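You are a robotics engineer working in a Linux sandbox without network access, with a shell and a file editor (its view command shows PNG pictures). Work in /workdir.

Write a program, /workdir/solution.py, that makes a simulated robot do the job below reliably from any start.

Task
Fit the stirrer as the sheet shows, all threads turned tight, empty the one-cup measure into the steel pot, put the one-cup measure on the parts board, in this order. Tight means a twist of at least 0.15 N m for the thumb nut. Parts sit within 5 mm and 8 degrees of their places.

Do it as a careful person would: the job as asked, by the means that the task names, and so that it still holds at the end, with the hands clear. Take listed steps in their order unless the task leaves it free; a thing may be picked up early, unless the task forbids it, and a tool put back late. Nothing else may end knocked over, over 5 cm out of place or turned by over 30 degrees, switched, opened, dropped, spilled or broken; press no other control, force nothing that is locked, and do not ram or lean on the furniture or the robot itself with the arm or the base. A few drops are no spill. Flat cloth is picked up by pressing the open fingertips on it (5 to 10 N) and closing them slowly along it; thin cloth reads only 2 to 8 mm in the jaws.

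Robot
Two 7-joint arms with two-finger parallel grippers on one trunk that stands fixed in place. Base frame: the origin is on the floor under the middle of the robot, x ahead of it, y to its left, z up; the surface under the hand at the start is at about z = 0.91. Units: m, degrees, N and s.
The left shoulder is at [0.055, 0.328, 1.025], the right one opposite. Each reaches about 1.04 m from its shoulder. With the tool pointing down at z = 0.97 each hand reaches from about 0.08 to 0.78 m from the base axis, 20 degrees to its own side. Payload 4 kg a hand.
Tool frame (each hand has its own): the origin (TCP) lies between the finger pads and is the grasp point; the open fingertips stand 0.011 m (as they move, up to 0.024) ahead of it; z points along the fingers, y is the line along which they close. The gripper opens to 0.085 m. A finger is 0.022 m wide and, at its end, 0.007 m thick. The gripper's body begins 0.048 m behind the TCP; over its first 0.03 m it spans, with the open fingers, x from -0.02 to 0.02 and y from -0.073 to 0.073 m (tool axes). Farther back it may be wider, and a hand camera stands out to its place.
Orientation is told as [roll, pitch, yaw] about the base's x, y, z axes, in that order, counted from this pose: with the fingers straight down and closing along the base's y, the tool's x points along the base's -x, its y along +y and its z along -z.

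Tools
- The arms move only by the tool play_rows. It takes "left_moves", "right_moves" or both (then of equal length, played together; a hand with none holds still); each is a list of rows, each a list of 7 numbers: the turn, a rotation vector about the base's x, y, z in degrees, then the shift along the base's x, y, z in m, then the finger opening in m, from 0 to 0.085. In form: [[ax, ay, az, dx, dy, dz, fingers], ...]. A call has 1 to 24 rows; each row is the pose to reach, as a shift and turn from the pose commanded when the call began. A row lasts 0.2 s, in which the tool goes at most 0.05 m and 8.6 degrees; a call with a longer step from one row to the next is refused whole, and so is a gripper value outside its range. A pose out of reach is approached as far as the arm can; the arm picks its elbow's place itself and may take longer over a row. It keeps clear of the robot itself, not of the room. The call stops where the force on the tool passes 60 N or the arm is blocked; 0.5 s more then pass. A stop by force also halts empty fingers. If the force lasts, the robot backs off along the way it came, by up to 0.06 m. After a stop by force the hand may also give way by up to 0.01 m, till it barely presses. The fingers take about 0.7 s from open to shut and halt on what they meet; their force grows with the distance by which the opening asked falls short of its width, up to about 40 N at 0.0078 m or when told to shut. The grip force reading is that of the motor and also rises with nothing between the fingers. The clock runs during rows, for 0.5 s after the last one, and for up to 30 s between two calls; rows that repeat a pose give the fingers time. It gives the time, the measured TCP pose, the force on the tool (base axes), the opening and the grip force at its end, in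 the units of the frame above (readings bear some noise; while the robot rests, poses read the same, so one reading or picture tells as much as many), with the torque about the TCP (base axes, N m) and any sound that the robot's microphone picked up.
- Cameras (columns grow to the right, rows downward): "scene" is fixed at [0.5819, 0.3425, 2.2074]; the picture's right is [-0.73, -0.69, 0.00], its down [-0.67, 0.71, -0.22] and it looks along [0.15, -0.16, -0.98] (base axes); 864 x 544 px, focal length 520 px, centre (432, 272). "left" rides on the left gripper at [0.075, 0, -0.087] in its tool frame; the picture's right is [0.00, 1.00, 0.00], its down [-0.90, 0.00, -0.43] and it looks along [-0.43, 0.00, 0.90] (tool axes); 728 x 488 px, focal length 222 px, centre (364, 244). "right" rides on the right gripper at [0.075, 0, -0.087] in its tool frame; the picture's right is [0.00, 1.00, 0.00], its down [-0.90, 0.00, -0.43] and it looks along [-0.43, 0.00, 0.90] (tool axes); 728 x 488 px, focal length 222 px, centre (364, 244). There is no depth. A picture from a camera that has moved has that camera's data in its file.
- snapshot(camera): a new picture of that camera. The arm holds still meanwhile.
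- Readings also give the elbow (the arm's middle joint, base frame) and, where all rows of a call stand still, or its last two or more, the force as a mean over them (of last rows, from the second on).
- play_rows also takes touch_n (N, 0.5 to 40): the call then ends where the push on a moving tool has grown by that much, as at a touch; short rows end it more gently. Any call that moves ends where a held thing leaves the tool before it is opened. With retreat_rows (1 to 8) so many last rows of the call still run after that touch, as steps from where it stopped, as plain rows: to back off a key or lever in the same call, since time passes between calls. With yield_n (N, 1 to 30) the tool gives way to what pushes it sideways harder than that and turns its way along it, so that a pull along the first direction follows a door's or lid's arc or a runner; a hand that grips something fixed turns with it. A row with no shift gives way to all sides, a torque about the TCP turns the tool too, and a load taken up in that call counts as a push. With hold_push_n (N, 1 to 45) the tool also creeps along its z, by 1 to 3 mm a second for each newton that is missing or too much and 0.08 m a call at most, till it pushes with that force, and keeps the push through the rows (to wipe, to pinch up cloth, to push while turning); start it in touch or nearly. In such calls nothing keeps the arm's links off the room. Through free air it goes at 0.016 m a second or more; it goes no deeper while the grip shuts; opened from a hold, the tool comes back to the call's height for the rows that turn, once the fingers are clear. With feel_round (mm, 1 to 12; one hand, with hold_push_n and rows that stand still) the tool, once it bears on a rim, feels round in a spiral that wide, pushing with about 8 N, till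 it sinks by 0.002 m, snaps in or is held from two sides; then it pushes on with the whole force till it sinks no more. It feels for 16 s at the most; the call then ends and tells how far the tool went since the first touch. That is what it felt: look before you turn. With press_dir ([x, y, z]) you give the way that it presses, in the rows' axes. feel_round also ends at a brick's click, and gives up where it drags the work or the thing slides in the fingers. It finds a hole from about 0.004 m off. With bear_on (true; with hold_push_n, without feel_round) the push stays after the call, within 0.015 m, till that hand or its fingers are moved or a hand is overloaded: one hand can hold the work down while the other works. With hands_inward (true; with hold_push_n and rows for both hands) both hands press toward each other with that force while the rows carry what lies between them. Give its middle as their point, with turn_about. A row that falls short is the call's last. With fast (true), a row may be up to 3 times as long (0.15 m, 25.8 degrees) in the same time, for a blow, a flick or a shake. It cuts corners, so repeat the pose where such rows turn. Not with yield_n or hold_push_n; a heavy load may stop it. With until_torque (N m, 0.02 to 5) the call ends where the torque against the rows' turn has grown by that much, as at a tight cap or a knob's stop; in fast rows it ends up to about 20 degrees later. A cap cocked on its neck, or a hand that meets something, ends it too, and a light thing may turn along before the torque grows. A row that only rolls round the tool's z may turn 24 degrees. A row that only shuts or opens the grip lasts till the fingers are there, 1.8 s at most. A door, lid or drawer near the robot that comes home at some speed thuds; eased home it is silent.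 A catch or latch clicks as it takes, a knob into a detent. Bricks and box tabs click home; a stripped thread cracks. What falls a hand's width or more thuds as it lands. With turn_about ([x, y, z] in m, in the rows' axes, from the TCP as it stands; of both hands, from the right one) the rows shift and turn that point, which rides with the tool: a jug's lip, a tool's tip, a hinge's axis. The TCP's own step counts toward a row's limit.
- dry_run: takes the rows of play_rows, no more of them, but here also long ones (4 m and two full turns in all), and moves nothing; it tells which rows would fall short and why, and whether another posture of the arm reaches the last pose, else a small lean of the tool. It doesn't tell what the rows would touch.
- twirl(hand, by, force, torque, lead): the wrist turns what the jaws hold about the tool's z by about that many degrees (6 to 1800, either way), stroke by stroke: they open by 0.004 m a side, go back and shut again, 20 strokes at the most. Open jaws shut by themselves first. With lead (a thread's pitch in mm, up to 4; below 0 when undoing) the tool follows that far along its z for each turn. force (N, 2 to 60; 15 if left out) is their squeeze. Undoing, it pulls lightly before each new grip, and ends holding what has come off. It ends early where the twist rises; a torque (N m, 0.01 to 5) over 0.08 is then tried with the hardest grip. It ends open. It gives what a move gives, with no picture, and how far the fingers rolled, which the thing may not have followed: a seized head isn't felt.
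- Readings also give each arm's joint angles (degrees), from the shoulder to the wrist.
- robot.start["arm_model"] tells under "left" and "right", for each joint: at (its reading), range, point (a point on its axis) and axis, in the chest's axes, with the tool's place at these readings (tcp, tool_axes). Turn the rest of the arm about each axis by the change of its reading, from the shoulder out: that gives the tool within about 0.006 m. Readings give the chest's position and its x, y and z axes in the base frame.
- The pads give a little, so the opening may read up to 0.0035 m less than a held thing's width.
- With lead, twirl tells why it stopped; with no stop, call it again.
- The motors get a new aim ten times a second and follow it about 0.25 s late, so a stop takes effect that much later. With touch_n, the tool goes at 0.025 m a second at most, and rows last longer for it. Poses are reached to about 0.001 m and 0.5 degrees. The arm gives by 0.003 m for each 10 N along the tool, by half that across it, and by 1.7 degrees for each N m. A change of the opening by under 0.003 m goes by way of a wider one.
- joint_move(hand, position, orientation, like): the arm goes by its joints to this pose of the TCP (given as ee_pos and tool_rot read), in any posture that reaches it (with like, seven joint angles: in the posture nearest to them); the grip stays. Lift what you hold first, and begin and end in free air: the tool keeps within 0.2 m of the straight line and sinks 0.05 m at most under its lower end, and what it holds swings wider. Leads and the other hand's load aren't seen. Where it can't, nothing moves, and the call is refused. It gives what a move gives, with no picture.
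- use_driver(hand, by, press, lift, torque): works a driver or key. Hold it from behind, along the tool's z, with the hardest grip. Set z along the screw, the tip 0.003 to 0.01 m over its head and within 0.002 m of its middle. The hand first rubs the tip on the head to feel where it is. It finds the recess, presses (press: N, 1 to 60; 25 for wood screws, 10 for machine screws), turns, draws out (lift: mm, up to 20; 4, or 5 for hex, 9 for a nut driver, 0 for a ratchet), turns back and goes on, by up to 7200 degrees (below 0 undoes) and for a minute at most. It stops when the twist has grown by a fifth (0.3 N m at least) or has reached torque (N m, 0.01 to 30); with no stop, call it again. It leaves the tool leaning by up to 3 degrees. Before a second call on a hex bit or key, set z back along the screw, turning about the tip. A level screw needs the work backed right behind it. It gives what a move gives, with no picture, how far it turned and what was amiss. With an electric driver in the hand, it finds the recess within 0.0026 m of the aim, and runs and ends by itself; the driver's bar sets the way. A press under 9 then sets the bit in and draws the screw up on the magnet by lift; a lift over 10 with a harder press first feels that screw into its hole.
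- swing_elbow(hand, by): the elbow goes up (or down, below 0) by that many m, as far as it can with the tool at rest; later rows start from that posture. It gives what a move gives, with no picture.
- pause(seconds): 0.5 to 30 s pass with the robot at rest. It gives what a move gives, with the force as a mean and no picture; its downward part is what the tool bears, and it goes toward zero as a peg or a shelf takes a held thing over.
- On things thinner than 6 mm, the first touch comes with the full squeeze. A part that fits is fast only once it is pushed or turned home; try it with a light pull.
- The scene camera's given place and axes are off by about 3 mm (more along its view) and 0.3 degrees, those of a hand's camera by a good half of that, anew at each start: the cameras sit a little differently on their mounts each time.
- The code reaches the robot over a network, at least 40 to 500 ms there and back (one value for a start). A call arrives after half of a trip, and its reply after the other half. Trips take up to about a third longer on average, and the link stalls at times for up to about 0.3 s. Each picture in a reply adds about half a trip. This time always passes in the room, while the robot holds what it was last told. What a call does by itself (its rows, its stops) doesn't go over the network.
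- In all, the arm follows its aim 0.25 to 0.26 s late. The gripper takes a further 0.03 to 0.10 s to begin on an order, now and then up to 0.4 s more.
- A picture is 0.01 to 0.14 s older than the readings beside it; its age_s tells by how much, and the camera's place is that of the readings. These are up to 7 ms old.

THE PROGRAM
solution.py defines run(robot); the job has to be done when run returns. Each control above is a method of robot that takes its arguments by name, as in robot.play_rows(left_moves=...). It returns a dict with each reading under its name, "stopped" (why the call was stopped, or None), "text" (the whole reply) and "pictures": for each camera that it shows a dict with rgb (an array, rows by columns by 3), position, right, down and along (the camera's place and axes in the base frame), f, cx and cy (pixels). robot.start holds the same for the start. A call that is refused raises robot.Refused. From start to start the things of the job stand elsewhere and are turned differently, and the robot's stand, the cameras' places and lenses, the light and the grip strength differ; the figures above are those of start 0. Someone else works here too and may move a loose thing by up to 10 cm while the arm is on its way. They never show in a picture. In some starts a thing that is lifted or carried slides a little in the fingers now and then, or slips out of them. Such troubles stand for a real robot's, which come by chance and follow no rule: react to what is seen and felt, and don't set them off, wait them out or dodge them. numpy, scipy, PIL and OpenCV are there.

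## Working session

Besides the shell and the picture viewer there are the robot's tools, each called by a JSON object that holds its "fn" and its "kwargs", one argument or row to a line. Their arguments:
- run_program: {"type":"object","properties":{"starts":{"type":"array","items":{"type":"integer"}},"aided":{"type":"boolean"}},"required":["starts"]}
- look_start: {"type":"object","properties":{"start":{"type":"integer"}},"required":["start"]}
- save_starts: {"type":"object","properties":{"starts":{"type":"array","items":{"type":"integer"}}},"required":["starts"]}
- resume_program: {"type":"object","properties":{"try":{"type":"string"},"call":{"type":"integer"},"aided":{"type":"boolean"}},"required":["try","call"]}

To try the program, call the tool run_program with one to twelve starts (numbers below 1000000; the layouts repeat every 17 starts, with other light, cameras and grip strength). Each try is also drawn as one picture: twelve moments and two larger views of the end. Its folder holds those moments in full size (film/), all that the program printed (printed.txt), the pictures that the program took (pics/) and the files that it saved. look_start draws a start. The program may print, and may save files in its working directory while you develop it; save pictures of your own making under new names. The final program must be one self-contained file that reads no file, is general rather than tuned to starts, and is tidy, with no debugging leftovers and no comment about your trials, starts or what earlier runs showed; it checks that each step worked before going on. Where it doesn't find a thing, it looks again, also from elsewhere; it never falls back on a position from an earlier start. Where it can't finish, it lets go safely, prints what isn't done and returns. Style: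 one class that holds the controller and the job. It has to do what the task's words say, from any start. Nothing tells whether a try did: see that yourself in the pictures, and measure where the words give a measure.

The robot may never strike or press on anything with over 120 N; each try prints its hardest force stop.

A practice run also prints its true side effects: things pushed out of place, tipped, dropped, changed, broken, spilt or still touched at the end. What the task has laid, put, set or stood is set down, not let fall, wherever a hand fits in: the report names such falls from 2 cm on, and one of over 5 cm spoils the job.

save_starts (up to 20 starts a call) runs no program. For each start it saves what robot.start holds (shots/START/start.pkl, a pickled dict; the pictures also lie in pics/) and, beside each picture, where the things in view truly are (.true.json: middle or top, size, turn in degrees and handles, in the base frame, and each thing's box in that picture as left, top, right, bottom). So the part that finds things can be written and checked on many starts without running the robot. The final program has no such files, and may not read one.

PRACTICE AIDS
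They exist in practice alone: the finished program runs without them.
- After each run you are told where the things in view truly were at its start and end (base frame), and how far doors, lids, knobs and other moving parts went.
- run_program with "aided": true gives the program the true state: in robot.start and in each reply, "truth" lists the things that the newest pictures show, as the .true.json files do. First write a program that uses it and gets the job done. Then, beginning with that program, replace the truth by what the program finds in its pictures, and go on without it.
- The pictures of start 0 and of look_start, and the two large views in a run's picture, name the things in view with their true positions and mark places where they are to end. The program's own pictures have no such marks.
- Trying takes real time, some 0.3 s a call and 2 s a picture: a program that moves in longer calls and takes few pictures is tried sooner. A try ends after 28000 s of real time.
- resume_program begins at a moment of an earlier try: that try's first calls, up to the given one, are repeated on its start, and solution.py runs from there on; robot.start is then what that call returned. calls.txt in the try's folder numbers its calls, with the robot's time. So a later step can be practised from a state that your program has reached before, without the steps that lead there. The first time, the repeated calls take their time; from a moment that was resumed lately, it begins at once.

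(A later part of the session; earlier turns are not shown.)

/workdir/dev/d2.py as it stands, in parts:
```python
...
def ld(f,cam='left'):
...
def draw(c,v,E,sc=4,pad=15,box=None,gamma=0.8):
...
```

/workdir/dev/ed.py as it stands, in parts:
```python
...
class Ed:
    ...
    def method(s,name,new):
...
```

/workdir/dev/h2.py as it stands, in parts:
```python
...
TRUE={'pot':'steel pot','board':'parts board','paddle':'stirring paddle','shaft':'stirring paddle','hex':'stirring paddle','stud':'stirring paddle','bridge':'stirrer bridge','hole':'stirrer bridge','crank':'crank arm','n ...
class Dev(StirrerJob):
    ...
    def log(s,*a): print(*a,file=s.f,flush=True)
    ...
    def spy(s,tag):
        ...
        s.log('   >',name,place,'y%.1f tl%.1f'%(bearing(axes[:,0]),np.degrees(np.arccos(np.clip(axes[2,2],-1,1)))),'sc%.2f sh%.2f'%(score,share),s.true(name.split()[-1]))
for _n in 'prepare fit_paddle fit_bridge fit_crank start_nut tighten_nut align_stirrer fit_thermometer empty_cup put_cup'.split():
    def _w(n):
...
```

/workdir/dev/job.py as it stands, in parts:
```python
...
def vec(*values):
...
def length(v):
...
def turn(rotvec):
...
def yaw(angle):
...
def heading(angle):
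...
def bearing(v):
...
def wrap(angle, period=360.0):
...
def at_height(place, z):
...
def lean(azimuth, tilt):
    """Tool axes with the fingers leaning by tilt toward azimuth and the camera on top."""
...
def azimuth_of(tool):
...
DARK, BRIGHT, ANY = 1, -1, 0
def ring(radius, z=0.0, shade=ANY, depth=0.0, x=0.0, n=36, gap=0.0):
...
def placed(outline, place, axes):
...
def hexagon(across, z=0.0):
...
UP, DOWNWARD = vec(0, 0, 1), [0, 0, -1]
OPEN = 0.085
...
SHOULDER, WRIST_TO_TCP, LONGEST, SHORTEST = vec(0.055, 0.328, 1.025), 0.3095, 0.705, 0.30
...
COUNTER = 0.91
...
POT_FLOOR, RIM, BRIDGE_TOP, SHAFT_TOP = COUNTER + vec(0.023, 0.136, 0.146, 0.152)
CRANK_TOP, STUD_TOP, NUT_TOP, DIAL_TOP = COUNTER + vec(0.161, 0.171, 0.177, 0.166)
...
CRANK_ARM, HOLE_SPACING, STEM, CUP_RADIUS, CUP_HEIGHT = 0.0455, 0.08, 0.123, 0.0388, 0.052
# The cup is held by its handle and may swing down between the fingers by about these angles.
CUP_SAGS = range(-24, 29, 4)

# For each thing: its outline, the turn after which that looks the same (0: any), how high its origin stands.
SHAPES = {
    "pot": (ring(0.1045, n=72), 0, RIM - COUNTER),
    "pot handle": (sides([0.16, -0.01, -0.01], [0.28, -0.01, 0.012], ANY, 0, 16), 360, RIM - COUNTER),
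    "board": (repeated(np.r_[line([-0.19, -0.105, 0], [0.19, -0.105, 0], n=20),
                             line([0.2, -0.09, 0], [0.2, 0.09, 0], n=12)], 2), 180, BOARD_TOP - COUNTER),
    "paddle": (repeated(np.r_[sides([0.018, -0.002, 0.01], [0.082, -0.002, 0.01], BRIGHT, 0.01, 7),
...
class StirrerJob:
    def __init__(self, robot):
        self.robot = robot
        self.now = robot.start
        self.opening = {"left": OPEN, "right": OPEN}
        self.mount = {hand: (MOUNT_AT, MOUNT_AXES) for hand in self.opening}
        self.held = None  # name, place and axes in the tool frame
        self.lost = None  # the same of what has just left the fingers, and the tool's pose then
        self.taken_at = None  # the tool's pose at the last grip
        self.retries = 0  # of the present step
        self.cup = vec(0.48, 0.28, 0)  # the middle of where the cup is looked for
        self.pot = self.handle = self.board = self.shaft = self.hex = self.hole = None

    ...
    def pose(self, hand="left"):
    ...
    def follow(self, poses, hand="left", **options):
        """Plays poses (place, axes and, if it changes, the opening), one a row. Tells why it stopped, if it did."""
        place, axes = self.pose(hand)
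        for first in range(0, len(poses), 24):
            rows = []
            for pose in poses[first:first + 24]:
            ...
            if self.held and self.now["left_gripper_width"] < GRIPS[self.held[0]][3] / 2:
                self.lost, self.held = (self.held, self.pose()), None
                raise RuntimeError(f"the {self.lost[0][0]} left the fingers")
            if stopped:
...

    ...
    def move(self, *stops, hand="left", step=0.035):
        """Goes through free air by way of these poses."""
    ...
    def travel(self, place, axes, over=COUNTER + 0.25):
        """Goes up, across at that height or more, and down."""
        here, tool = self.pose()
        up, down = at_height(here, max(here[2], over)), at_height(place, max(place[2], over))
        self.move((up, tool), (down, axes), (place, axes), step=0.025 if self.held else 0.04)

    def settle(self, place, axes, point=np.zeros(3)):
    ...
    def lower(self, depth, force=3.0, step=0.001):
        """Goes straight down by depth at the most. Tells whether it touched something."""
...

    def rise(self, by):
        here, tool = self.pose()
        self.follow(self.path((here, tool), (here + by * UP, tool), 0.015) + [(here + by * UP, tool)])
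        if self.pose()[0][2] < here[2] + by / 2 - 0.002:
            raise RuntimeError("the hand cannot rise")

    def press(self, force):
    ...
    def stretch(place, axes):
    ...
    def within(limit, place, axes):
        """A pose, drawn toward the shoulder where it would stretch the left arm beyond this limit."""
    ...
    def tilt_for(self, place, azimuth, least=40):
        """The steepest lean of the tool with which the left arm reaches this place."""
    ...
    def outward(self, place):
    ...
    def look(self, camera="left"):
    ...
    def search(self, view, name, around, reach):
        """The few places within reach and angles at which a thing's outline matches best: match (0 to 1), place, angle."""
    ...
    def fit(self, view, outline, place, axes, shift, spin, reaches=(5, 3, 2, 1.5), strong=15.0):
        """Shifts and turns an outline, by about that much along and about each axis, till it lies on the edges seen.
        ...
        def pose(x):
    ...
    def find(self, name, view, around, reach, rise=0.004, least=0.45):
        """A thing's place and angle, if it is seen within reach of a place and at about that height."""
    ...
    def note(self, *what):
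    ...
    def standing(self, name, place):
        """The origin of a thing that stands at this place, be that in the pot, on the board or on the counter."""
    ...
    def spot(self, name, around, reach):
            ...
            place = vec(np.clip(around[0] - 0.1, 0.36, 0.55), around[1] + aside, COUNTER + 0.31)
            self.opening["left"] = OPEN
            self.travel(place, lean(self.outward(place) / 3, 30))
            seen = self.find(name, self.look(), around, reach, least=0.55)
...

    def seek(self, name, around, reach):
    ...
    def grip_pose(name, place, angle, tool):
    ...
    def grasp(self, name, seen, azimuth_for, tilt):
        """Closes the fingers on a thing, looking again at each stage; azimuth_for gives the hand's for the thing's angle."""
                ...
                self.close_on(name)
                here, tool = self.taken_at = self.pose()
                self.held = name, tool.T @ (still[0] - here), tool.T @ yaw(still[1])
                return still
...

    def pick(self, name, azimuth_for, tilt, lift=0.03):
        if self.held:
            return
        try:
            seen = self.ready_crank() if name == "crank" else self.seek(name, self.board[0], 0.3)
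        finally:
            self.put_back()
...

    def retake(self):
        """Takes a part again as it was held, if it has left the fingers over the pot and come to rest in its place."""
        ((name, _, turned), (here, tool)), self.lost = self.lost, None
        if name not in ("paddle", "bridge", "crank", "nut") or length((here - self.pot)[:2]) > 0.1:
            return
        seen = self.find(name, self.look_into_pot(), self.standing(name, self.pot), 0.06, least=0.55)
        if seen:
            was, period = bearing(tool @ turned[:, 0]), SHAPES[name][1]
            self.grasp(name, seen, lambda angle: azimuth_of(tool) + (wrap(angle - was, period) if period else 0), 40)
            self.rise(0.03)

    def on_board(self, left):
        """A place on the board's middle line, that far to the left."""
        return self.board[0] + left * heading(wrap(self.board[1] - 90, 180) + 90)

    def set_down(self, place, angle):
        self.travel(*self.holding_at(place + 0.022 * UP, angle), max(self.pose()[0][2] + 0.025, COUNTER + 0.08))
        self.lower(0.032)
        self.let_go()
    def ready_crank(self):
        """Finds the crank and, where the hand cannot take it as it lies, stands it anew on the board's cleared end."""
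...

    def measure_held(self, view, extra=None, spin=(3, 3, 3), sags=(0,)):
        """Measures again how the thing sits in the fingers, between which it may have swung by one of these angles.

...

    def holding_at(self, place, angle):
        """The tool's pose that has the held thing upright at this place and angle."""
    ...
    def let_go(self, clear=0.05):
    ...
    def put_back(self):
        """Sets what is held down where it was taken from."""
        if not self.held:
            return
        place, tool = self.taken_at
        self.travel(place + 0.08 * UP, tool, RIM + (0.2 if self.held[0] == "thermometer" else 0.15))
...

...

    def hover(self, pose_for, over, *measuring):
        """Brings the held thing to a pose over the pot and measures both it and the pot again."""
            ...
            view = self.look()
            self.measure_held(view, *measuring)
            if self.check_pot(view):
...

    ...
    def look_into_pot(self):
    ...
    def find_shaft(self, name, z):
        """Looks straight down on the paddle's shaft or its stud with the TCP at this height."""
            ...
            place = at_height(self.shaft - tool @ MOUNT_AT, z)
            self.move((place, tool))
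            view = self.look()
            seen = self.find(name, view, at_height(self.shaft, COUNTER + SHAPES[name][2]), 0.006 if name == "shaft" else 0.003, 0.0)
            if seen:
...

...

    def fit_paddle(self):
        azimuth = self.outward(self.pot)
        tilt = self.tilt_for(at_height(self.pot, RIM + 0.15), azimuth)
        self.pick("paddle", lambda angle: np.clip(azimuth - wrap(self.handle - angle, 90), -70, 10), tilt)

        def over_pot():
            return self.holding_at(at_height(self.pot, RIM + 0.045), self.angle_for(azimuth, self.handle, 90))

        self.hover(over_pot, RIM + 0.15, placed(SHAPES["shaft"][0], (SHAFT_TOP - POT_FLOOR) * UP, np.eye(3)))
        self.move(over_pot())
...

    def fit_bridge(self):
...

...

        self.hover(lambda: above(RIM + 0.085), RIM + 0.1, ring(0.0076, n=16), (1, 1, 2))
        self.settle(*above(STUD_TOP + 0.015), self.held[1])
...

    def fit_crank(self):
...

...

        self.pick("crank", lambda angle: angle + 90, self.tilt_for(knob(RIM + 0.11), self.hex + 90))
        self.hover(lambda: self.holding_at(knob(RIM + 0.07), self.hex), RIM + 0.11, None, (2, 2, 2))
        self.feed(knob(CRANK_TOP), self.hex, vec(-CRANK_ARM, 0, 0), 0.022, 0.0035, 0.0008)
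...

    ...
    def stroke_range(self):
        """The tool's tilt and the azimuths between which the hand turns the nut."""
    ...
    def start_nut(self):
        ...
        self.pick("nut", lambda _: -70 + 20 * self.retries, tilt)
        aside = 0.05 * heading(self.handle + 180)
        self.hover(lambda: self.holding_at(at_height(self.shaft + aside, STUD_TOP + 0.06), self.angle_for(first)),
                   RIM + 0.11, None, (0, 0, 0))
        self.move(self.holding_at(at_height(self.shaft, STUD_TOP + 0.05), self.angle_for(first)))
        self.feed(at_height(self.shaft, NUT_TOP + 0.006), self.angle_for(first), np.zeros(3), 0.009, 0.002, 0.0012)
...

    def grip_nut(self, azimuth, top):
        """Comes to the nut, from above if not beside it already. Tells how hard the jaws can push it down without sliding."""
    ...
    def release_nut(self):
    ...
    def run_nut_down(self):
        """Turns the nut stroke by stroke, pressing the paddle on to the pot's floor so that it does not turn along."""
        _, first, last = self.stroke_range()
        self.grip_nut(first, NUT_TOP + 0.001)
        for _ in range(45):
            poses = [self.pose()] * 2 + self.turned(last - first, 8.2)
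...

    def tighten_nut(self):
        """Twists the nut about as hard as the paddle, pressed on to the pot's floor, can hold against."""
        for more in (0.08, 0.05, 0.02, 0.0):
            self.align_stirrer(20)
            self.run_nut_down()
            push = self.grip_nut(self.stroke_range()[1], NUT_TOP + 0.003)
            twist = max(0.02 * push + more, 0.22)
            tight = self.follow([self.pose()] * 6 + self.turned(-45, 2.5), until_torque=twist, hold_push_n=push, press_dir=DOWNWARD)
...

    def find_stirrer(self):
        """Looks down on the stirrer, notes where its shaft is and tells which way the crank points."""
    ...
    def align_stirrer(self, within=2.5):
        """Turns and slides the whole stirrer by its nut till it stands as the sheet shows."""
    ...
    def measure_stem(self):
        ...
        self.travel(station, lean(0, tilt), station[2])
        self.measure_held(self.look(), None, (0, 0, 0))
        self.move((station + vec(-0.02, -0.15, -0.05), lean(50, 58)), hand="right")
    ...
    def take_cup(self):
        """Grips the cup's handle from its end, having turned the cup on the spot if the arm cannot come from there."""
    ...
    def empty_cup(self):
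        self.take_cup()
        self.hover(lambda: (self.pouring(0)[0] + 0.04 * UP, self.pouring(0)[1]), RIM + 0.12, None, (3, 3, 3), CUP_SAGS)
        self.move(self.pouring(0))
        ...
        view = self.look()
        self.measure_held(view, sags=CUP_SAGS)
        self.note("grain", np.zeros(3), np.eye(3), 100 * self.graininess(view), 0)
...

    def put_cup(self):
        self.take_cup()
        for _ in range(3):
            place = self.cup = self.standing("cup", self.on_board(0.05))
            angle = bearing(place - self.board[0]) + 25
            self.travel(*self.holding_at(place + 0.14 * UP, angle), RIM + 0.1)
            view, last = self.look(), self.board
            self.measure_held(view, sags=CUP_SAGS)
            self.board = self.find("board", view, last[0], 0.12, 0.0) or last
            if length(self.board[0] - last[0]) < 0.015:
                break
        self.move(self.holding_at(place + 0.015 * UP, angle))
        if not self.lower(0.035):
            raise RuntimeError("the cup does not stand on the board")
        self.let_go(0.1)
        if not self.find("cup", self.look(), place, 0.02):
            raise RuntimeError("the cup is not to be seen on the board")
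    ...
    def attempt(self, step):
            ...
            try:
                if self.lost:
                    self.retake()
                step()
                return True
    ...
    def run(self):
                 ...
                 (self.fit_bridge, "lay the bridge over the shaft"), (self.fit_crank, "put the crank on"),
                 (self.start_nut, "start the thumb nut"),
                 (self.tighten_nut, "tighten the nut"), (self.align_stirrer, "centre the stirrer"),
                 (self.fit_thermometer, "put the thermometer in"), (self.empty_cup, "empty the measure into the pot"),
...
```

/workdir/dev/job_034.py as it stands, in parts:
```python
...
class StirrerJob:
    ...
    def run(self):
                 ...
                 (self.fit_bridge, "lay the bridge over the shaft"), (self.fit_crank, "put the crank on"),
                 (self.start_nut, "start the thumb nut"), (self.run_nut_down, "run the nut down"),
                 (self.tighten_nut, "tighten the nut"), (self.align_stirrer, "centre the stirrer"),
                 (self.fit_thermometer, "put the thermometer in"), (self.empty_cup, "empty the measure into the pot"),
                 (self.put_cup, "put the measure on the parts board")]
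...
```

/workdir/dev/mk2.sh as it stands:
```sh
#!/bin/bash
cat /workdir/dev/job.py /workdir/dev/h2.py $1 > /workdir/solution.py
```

```bash
cd /workdir/dev; cat > t9.py <<'E'
from d2 import *
import re,sys
ims=[]
for r in sorted(glob.glob('/workdir/runs/03[5-7]_*')):
    L=open(r+'/log.txt').read().split('\n'); k=[i for i,l in enumerate(L) if '> shaft' in l and '> crank' in L[i-1]]
    if not k: continue
    i=k[-1]; n=int([re.match(r' #(\d+) PIC',L[j])[1] for j in range(i-5,i) if 'PIC' in L[j]][-1]); c,v=ld(r.split('/')[-1]+'/p%03d'%n)
    m=re.search(r'shaft \[\s*([-\d.]+)\s+([-\d.]+).*y([-\d.]+) tl.*TRUE \[\s*([-\d.e]+)\s+([-\d.e]+)\s*\] y(-?\d+)',L[i])
    sh=vec(float(m[1]),float(m[2]),POT_FLOOR); out='%s crank %s true paddle %s'%(r[-12:],m[3],m[6])
    for shade in (BRIGHT,DARK,ANY):
        O=SHAPES['paddle'][0].copy(); O[:,6]=shade
        f=max((c.fit(v,O,sh,yaw(float(m[3])+a),vec(.001,.001,0),vec(0,0,2),(3,2,1.5),10.) for a in range(-12,13,4)),key=lambda f:f[2])
        out+=' | %.1f %.2f'%(bearing(f[1][:,0])-int(m[6]),f[2])
    print(out)
    if len(ims)<6 and r[-1] in '0138': ims.append(draw(c,v,placed(O,sh,yaw(int(m[6]))),2.6,30))
H=max(i.shape[0] for i in ims);W=max(i.shape[1] for i in ims)
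M=np.zeros((2*H,3*W,3),np.uint8)
for j,i in enumerate(ims): M[j//3*H:j//3*H+i.shape[0],j%3*W:j%3*W+i.shape[1]]=i
cv2.imwrite('/tmp/a.png',M)
E
python3 t9.py
```

```text
035_start117 crank -64.1 true paddle -54 | -22.7 0.11 | 4.2 0.16 | -24.7 0.20
035_start118 crank -64.9 true paddle -57 | -3.3 0.16 | -22.5 0.28 | -22.3 0.27
035_start120 crank -64.6 true paddle -54 | -24.2 0.12 | -24.4 0.17 | -24.6 0.30
035_start124 crank -64.5 true paddle -55 | 4.4 0.06 | 3.7 0.11 | -17.2 0.12
035_start125 crank -64.6 true paddle -55 | -21.4 0.09 | -0.1 0.09 | -23.7 0.20
035_start128 crank -64.2 true paddle -54 | -13.6 0.08 | -23.3 0.16 | -23.6 0.20
035_start129 crank -64.5 true paddle -55 | -22.4 0.12 | -18.2 0.09 | -22.1 0.19
035_start130 crank -64.8 true paddle -55 | -19.3 0.09 | 0.6 0.14 | -19.6 0.20
035_start131 crank -64.3 true paddle -54 | 3.7 0.16 | -21.8 0.16 | 2.9 0.14
035_start132 crank -63.8 true paddle -54 | -18.3 0.16 | 1.4 0.20 | -22.8 0.19
036_start119 crank -64.9 true paddle -55 | 4.1 0.09 | 0.7 0.08 | -22.6 0.11
036_start122 crank -64.6 true paddle -55 | -5.6 0.12 | 0.6 0.14 | 4.1 0.27
036_start123 crank -65.7 true paddle -56 | -21.9 0.14 | 3.7 0.14 | -22.4 0.23
036_start127 crank -64.6 true paddle -55 | -21.5 0.11 | 3.4 0.20 | -22.6 0.20
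036_start131 crank -65.7 true paddle -55 | 3.2 0.17 | -22.9 0.11 | -24.0 0.19
037_start133 crank -53.4 true paddle -60 | 15.6 0.17 | 19.8 0.20 | 19.0 0.30
```

View /tmp/a.png

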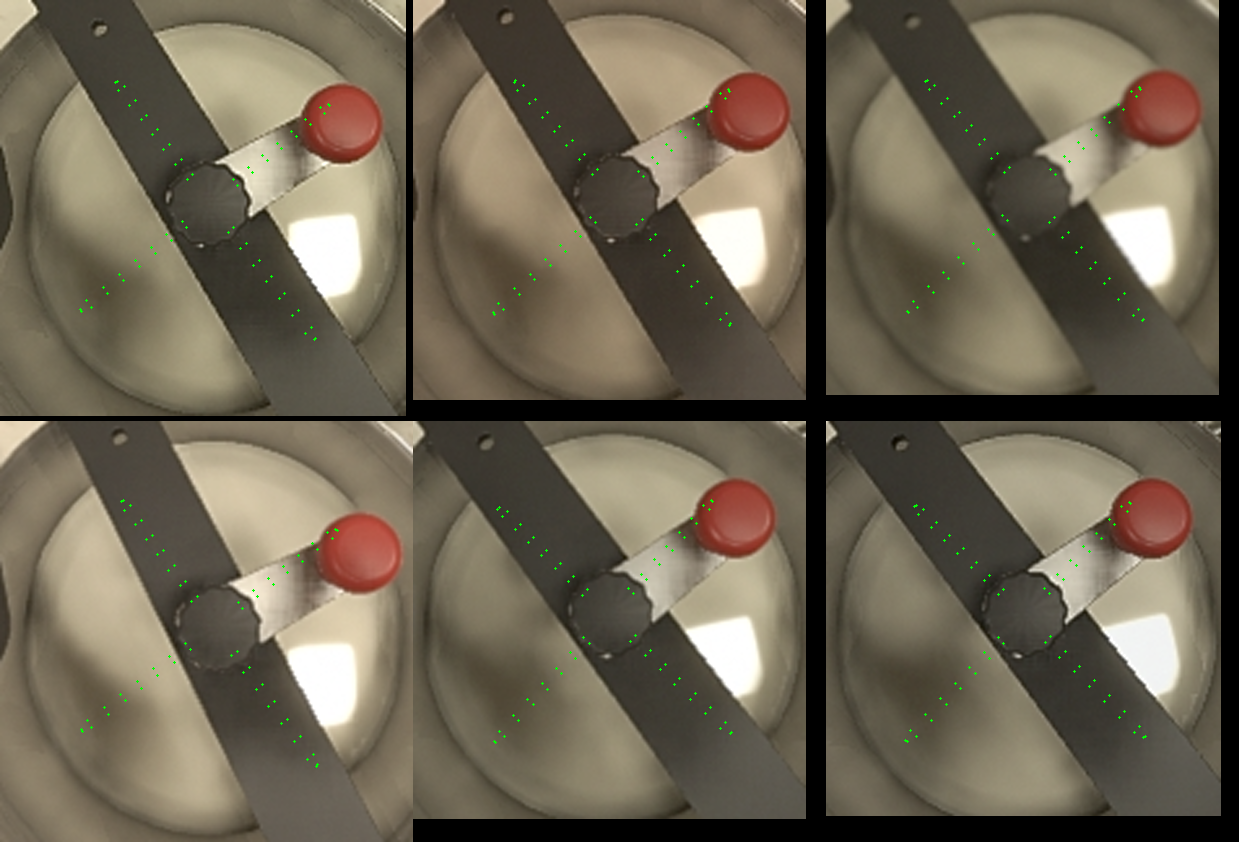

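```bash
cd /workdir/dev; cat > e4.py <<'E'
from ed import *
with Ed() as rep:
    rep.method('measure_held','''
    def measure_held(self, view, extra=None, spin=(3, 3, 3), sink=0.0003, sags=(0,)):
        """Measures again how the thing sits in the fingers: it may have turned, sunk or swung by about these amounts."""
        name, offset, turned = self.held
        outline = SHAPES[name][0] if extra is None else np.r_[SHAPES[name][0], extra]
        fits = [self.fit(view, outline, view["tcp"] + tool @ offset, tool @ turned, vec(0.002, 0.002, sink), vec(*spin),
                         (8, 5, 3, 2, 1.5)) for tool in (view["tool"] @ turn([0, -sag, 0]) for sag in sags)]
        place, axes, share = max(fits, key=lambda fitted: fitted[2])
        self.note("held " + name, place, axes, 0, share)
        if share > 0.45:
            self.held = name, view["tool"].T @ (place - view["tcp"]), view["tool"].T @ axes
''')
    rep('def hover(self, pose_for, over, *measuring):','def hover(self, pose_for, over, **measuring):')
    rep('self.measure_held(view, *measuring)','self.measure_held(view, **measuring)')
    rep('RIM + 0.15, placed(SHAPES["shaft"][0], (SHAFT_TOP - POT_FLOOR) * UP, np.eye(3)))','RIM + 0.15, extra=placed(SHAPES["shaft"][0], (SHAFT_TOP - POT_FLOOR) * UP, np.eye(3)))')
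    rep('RIM + 0.1, ring(0.0076, n=16), (1, 1, 2))','RIM + 0.1, extra=ring(0.0076, n=16), spin=(1, 1, 2))')
    rep('RIM + 0.11, None, (2, 2, 2))','RIM + 0.11, spin=(2, 2, 2))')
    rep('''                   RIM + 0.11, None, (0, 0, 0))
''','''                   RIM + 0.11, spin=(0, 0, 0))
        if self.retries < 2 and length((self.held[1] - gripped)[::2]) > 0.0012:
            raise RuntimeError("the nut has slid in the fingers")
''')
    rep('''        aside = 0.05 * heading(self.handle + 180)
''','''        aside, gripped = 0.05 * heading(self.handle + 180), self.held[1]
''')
    rep('self.measure_held(self.look(), None, (0, 0, 0))','self.measure_held(self.look(), spin=(0, 0, 0), sink=0.003)')
    rep('RIM + 0.12, None, (3, 3, 3), CUP_SAGS)','RIM + 0.12, **CUP_PLAY)')
    rep('sags=CUP_SAGS','**CUP_PLAY',0)
    rep('''# The cup is held by its handle and may swing down between the fingers by about these angles.
CUP_SAGS = range(-24, 29, 4)''','''# The cup is held by its handle and may swing down between the fingers by about these angles.
CUP_PLAY = {"sink": 0.002, "sags": range(-24, 29, 4)}
# The crank turns by this much either way on the shaft's hexagon.
CRANK_PLAY = 10.5''')
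    rep.method('rise','''
    def rise(self, by):
        here, tool = self.pose()
        limit = max(LONGEST + 0.01, self.stretch(here, tool))
        self.move(self.within(limit, here + by * UP, tool), step=0.015)
''')
    rep.method('retake','''
    def retake(self):
        """Before a step is begun again: has the part gripped afresh, from the board or from where it fell in the pot."""
        lost, self.lost = self.lost, None
        if self.held and self.held[0] not in ("thermometer", "cup"):
            self.put_back()
        if not lost or length((lost[1] - self.pot)[:2]) > 0.1:
            return
        name, _, tool, was = lost
        if name == "paddle":
            self.shaft = at_height(self.pot, SHAFT_TOP)
        elif name in ("bridge", "crank", "nut"):
            seen = self.find(name, self.look_into_pot(), self.standing(name, self.pot), 0.06, least=0.55)
            if seen:
                period = SHAPES[name][1]
                self.grasp(name, seen, lambda angle: azimuth_of(tool) + (wrap(angle - was, period) if period else 0), 40)
                self.rise(0.03)
''')
    rep('''                self.lost, self.held = (self.held, self.pose()), None
                raise RuntimeError(f"the {self.lost[0][0]} left the fingers")''',
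'''                (name, _, turned), (place, axes), self.held = self.held, self.pose(), None
                self.lost = name, place, axes, bearing(axes @ turned[:, 0])
                raise RuntimeError(f"the {name} left the fingers")''')
    rep("# the same of what has just left the fingers, and the tool's pose then","# of what has left the fingers: its name, the tool's place and axes, and its angle then")
    rep("# the tool's pose at the last grip","# the tool's pose at the last grip outside the pot")
    rep('''                here, tool = self.taken_at = self.pose()
''','''                here, tool = self.pose()
                if length((here - self.pot)[:2]) > 0.1:
                    self.taken_at = here, tool
''')
    rep('''                if self.lost:
                    self.retake()
                step()''','''                if self.retries:
                    self.retake()
                step()''')
    rep.method('pick','''
    def pick(self, name, azimuth_for, tilt, lift=0.03):
        if not self.held:
            self.grasp(name, self.ready_crank() if name == "crank" else self.seek(name, self.board[0], 0.3), azimuth_for, tilt)
            self.rise(lift)
''')
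    rep('''    def fit_paddle(self):
        azimuth =''','''    def fit_paddle(self):
        if self.shaft is None:
            self.bring_paddle()
        self.find_shaft("shaft", SHAFT_TOP + 0.04)

    def bring_paddle(self):
        azimuth =''')
    rep('''        if not self.held:
            self.find_shaft("shaft", SHAFT_TOP + 0.04)
        azimuth = wrap''','''        if self.retries and not self.held:
            self.find_shaft("shaft", SHAFT_TOP + 0.04)
        azimuth = wrap''')
    rep('''            self.move((place, tool))
            view = self.look()
            seen = self.find(name, view, at_height(self.shaft, COUNTER''','''            self.travel(place, tool, z if length(self.pose()[0] - place) < 0.15 else RIM + 0.11)
            view = self.look()
            seen = self.find(name, view, at_height(self.shaft, COUNTER''')
    rep('''        _, first, last = self.stroke_range()
        self.grip_nut(first, NUT_TOP + 0.001)
''','''        self.align_stirrer(20)
        _, first, last = self.stroke_range()
        self.grip_nut(first, NUT_TOP + 0.001)
''')
    rep('''            self.align_stirrer(20)
            self.run_nut_down()
''','''            self.run_nut_down()
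''')
    rep('''    def tighten_nut(self):''','''    def centre_crank(self):
        """The nut has dragged the crank to the end of its play: eases the nut and nudges the knob back with an open finger."""
        _, first, last = self.stroke_range()
        push = self.grip_nut(last, NUT_TOP + 0.003)
        self.follow([self.pose()] * 5 + self.turned(first - last, 5.0), hold_push_n=push, press_dir=DOWNWARD)
        self.release_nut()
        self.rise(0.05)
        angle = self.find_stirrer()
        goal = angle + CRANK_PLAY
        for _ in range(3):
            knob, miss = at_height(self.shaft + CRANK_ARM * heading(angle), CRANK_TOP), wrap(goal - angle)
            place, tool = self.grip_pose("crank", knob, angle, lean(angle + 25, self.tilt_for(knob + 0.08 * UP, angle + 25)))
            self.opening["left"] = 0.036
            self.move((place + 0.03 * UP, tool), (place, tool))
            nudge = self.turned(miss + 8.5 * np.sign(miss), 1.5)
            self.follow(nudge + nudge[-1:] + nudge[::-2][:3])
            self.rise(0.04)
            angle = self.find_stirrer()
            if abs(wrap(goal - angle)) < 3.5:
                break

    def tighten_nut(self):''')
    rep('''                 (self.start_nut, "start the thumb nut"),
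''','''                 (self.start_nut, "start the thumb nut"), (self.run_nut_down, "run the nut down"),
                 (self.centre_crank, "set the crank square on the shaft"),
''')
    rep('''            view, last = self.look(), self.board
            self.measure_held(view, **CUP_PLAY)
            self.board = self.find("board", view, last[0], 0.12, 0.0) or last
            if length(self.board[0] - last[0]) < 0.015:
                break
''','''            self.measure_held(self.look(), **CUP_PLAY)
            break
''')
    rep.method('put_cup','''
    def put_cup(self):
        self.take_cup()
        self.board = self.seek("board", self.board[0], 0.15)
        place = self.cup = self.standing("cup", self.on_board(0.05))
        angle = bearing(place - self.board[0]) + 25
        self.travel(*self.holding_at(place + 0.08 * UP, angle), RIM + 0.1)
        self.measure_held(self.look(), **CUP_PLAY)
        self.move(self.holding_at(place + 0.015 * UP, angle))
        if not self.lower(0.035):
            raise RuntimeError("the cup does not stand on the board")
        self.let_go(0.1)
        self.board = self.seek("board", self.board[0], 0.15)
        if length((self.seek("cup", place, 0.15)[0] - self.board[0])[:2]) > 0.08:
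            raise RuntimeError("the cup is not in the middle of the board")
''')
    rep('''            self.opening["left"] = OPEN
            self.travel(place, lean(self.outward(place) / 3, 30))''','''            if not self.held:
                self.opening["left"] = OPEN
            self.travel(place, lean(self.outward(place) / 3, 30))''')
with Ed('h2.py') as rep:
    rep("'prepare fit_paddle fit_bridge fit_crank start_nut tighten_nut align_stirrer fit_thermometer empty_cup put_cup'","'prepare fit_paddle fit_bridge fit_crank start_nut centre_crank tighten_nut align_stirrer fit_thermometer empty_cup put_cup'",0)
E
python3 e4.py; cat > x4.py <<'E'

_t=Dev.tighten_nut
def tighten_nut(s):
    _t(s); s.spy('tight')
Dev.tighten_nut=tighten_nut
_c=Dev.centre_crank
def centre_crank(s):
    _c(s); s.spy('centred')
Dev.centre_crank=centre_crank
_f=Dev.feed
def feed(s,*a):
    if s.held[0]=='nut' and not s.retries and s.pot[1]>0.22:
        n,o,t=s.held; s.held=n,o,turn([0,9 if s.pot[0]>0.75 else -9,0])@t; s.log('TILTED NUT')
        a=(a[0],a[1],vec(0,0,-0.016),*a[3:])
        d=s.held[2]@vec(0,0,-.016)-t@vec(0,0,-.016); s.held=n,o-d,s.held[2]
    _f(s,*a)
Dev.feed=feed
E
./mk2.sh x4.py; python3 -c "import ast;ast.parse(open('/workdir/solution.py').read())"; sed -n '/def put_cup/,/def run/p' job.py
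```

```text
    def put_cup(self):
        self.take_cup()
        self.board = self.seek("board", self.board[0], 0.15)
        place = self.cup = self.standing("cup", self.on_board(0.05))
        angle = bearing(place - self.board[0]) + 25
        self.travel(*self.holding_at(place + 0.08 * UP, angle), RIM + 0.1)
        self.measure_held(self.look(), **CUP_PLAY)
        self.move(self.holding_at(place + 0.015 * UP, angle))
        if not self.lower(0.035):
            raise RuntimeError("the cup does not stand on the board")
        self.let_go(0.1)
        self.board = self.seek("board", self.board[0], 0.15)
        if length((self.seek("cup", place, 0.15)[0] - self.board[0])[:2]) > 0.08:
            raise RuntimeError("the cup is not in the middle of the board")

    # ---------------------------------------------------------------- the job

    def attempt(self, step):
        """Does a step, backing off and beginning it again where it goes wrong. Tells whether it got done."""
        for self.retries in range(4):
            try:
                if self.retries:
                    self.retake()
                step()
                return True
            except (RuntimeError, self.robot.Refused) as trouble:
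                print(f"Trouble: {trouble}.")
                self.back_off()
        return False

    def back_off(self):
        with suppress(RuntimeError, self.robot.Refused):
            if not self.held:
                self.fingers(min(max(self.now["left_gripper_width"] + 0.015, 0.036), OPEN))
            self.rise(0.04)

    def run(self):
```

```bash
cd /workdir/dev; wc -l job.py h2.py x4.py; cat x4.py; cat mk2.sh
```

```text
 1060 job.py
   76 h2.py
   17 x4.py
 1153 total

_t=Dev.tighten_nut
def tighten_nut(s):
    _t(s); s.spy('tight')
Dev.tighten_nut=tighten_nut
_c=Dev.centre_crank
def centre_crank(s):
    _c(s); s.spy('centred')
Dev.centre_crank=centre_crank
_f=Dev.feed
def feed(s,*a):
    if s.held[0]=='nut' and not s.retries and s.pot[1]>0.22:
        n,o,t=s.held; s.held=n,o,turn([0,9 if s.pot[0]>0.75 else -9,0])@t; s.log('TILTED NUT')
        a=(a[0],a[1],vec(0,0,-0.016),*a[3:])
        d=s.held[2]@vec(0,0,-.016)-t@vec(0,0,-.016); s.held=n,o-d,s.held[2]
    _f(s,*a)
Dev.feed=feed
#!/bin/bash
cat /workdir/dev/job.py /workdir/dev/h2.py $1 > /workdir/solution.py
```

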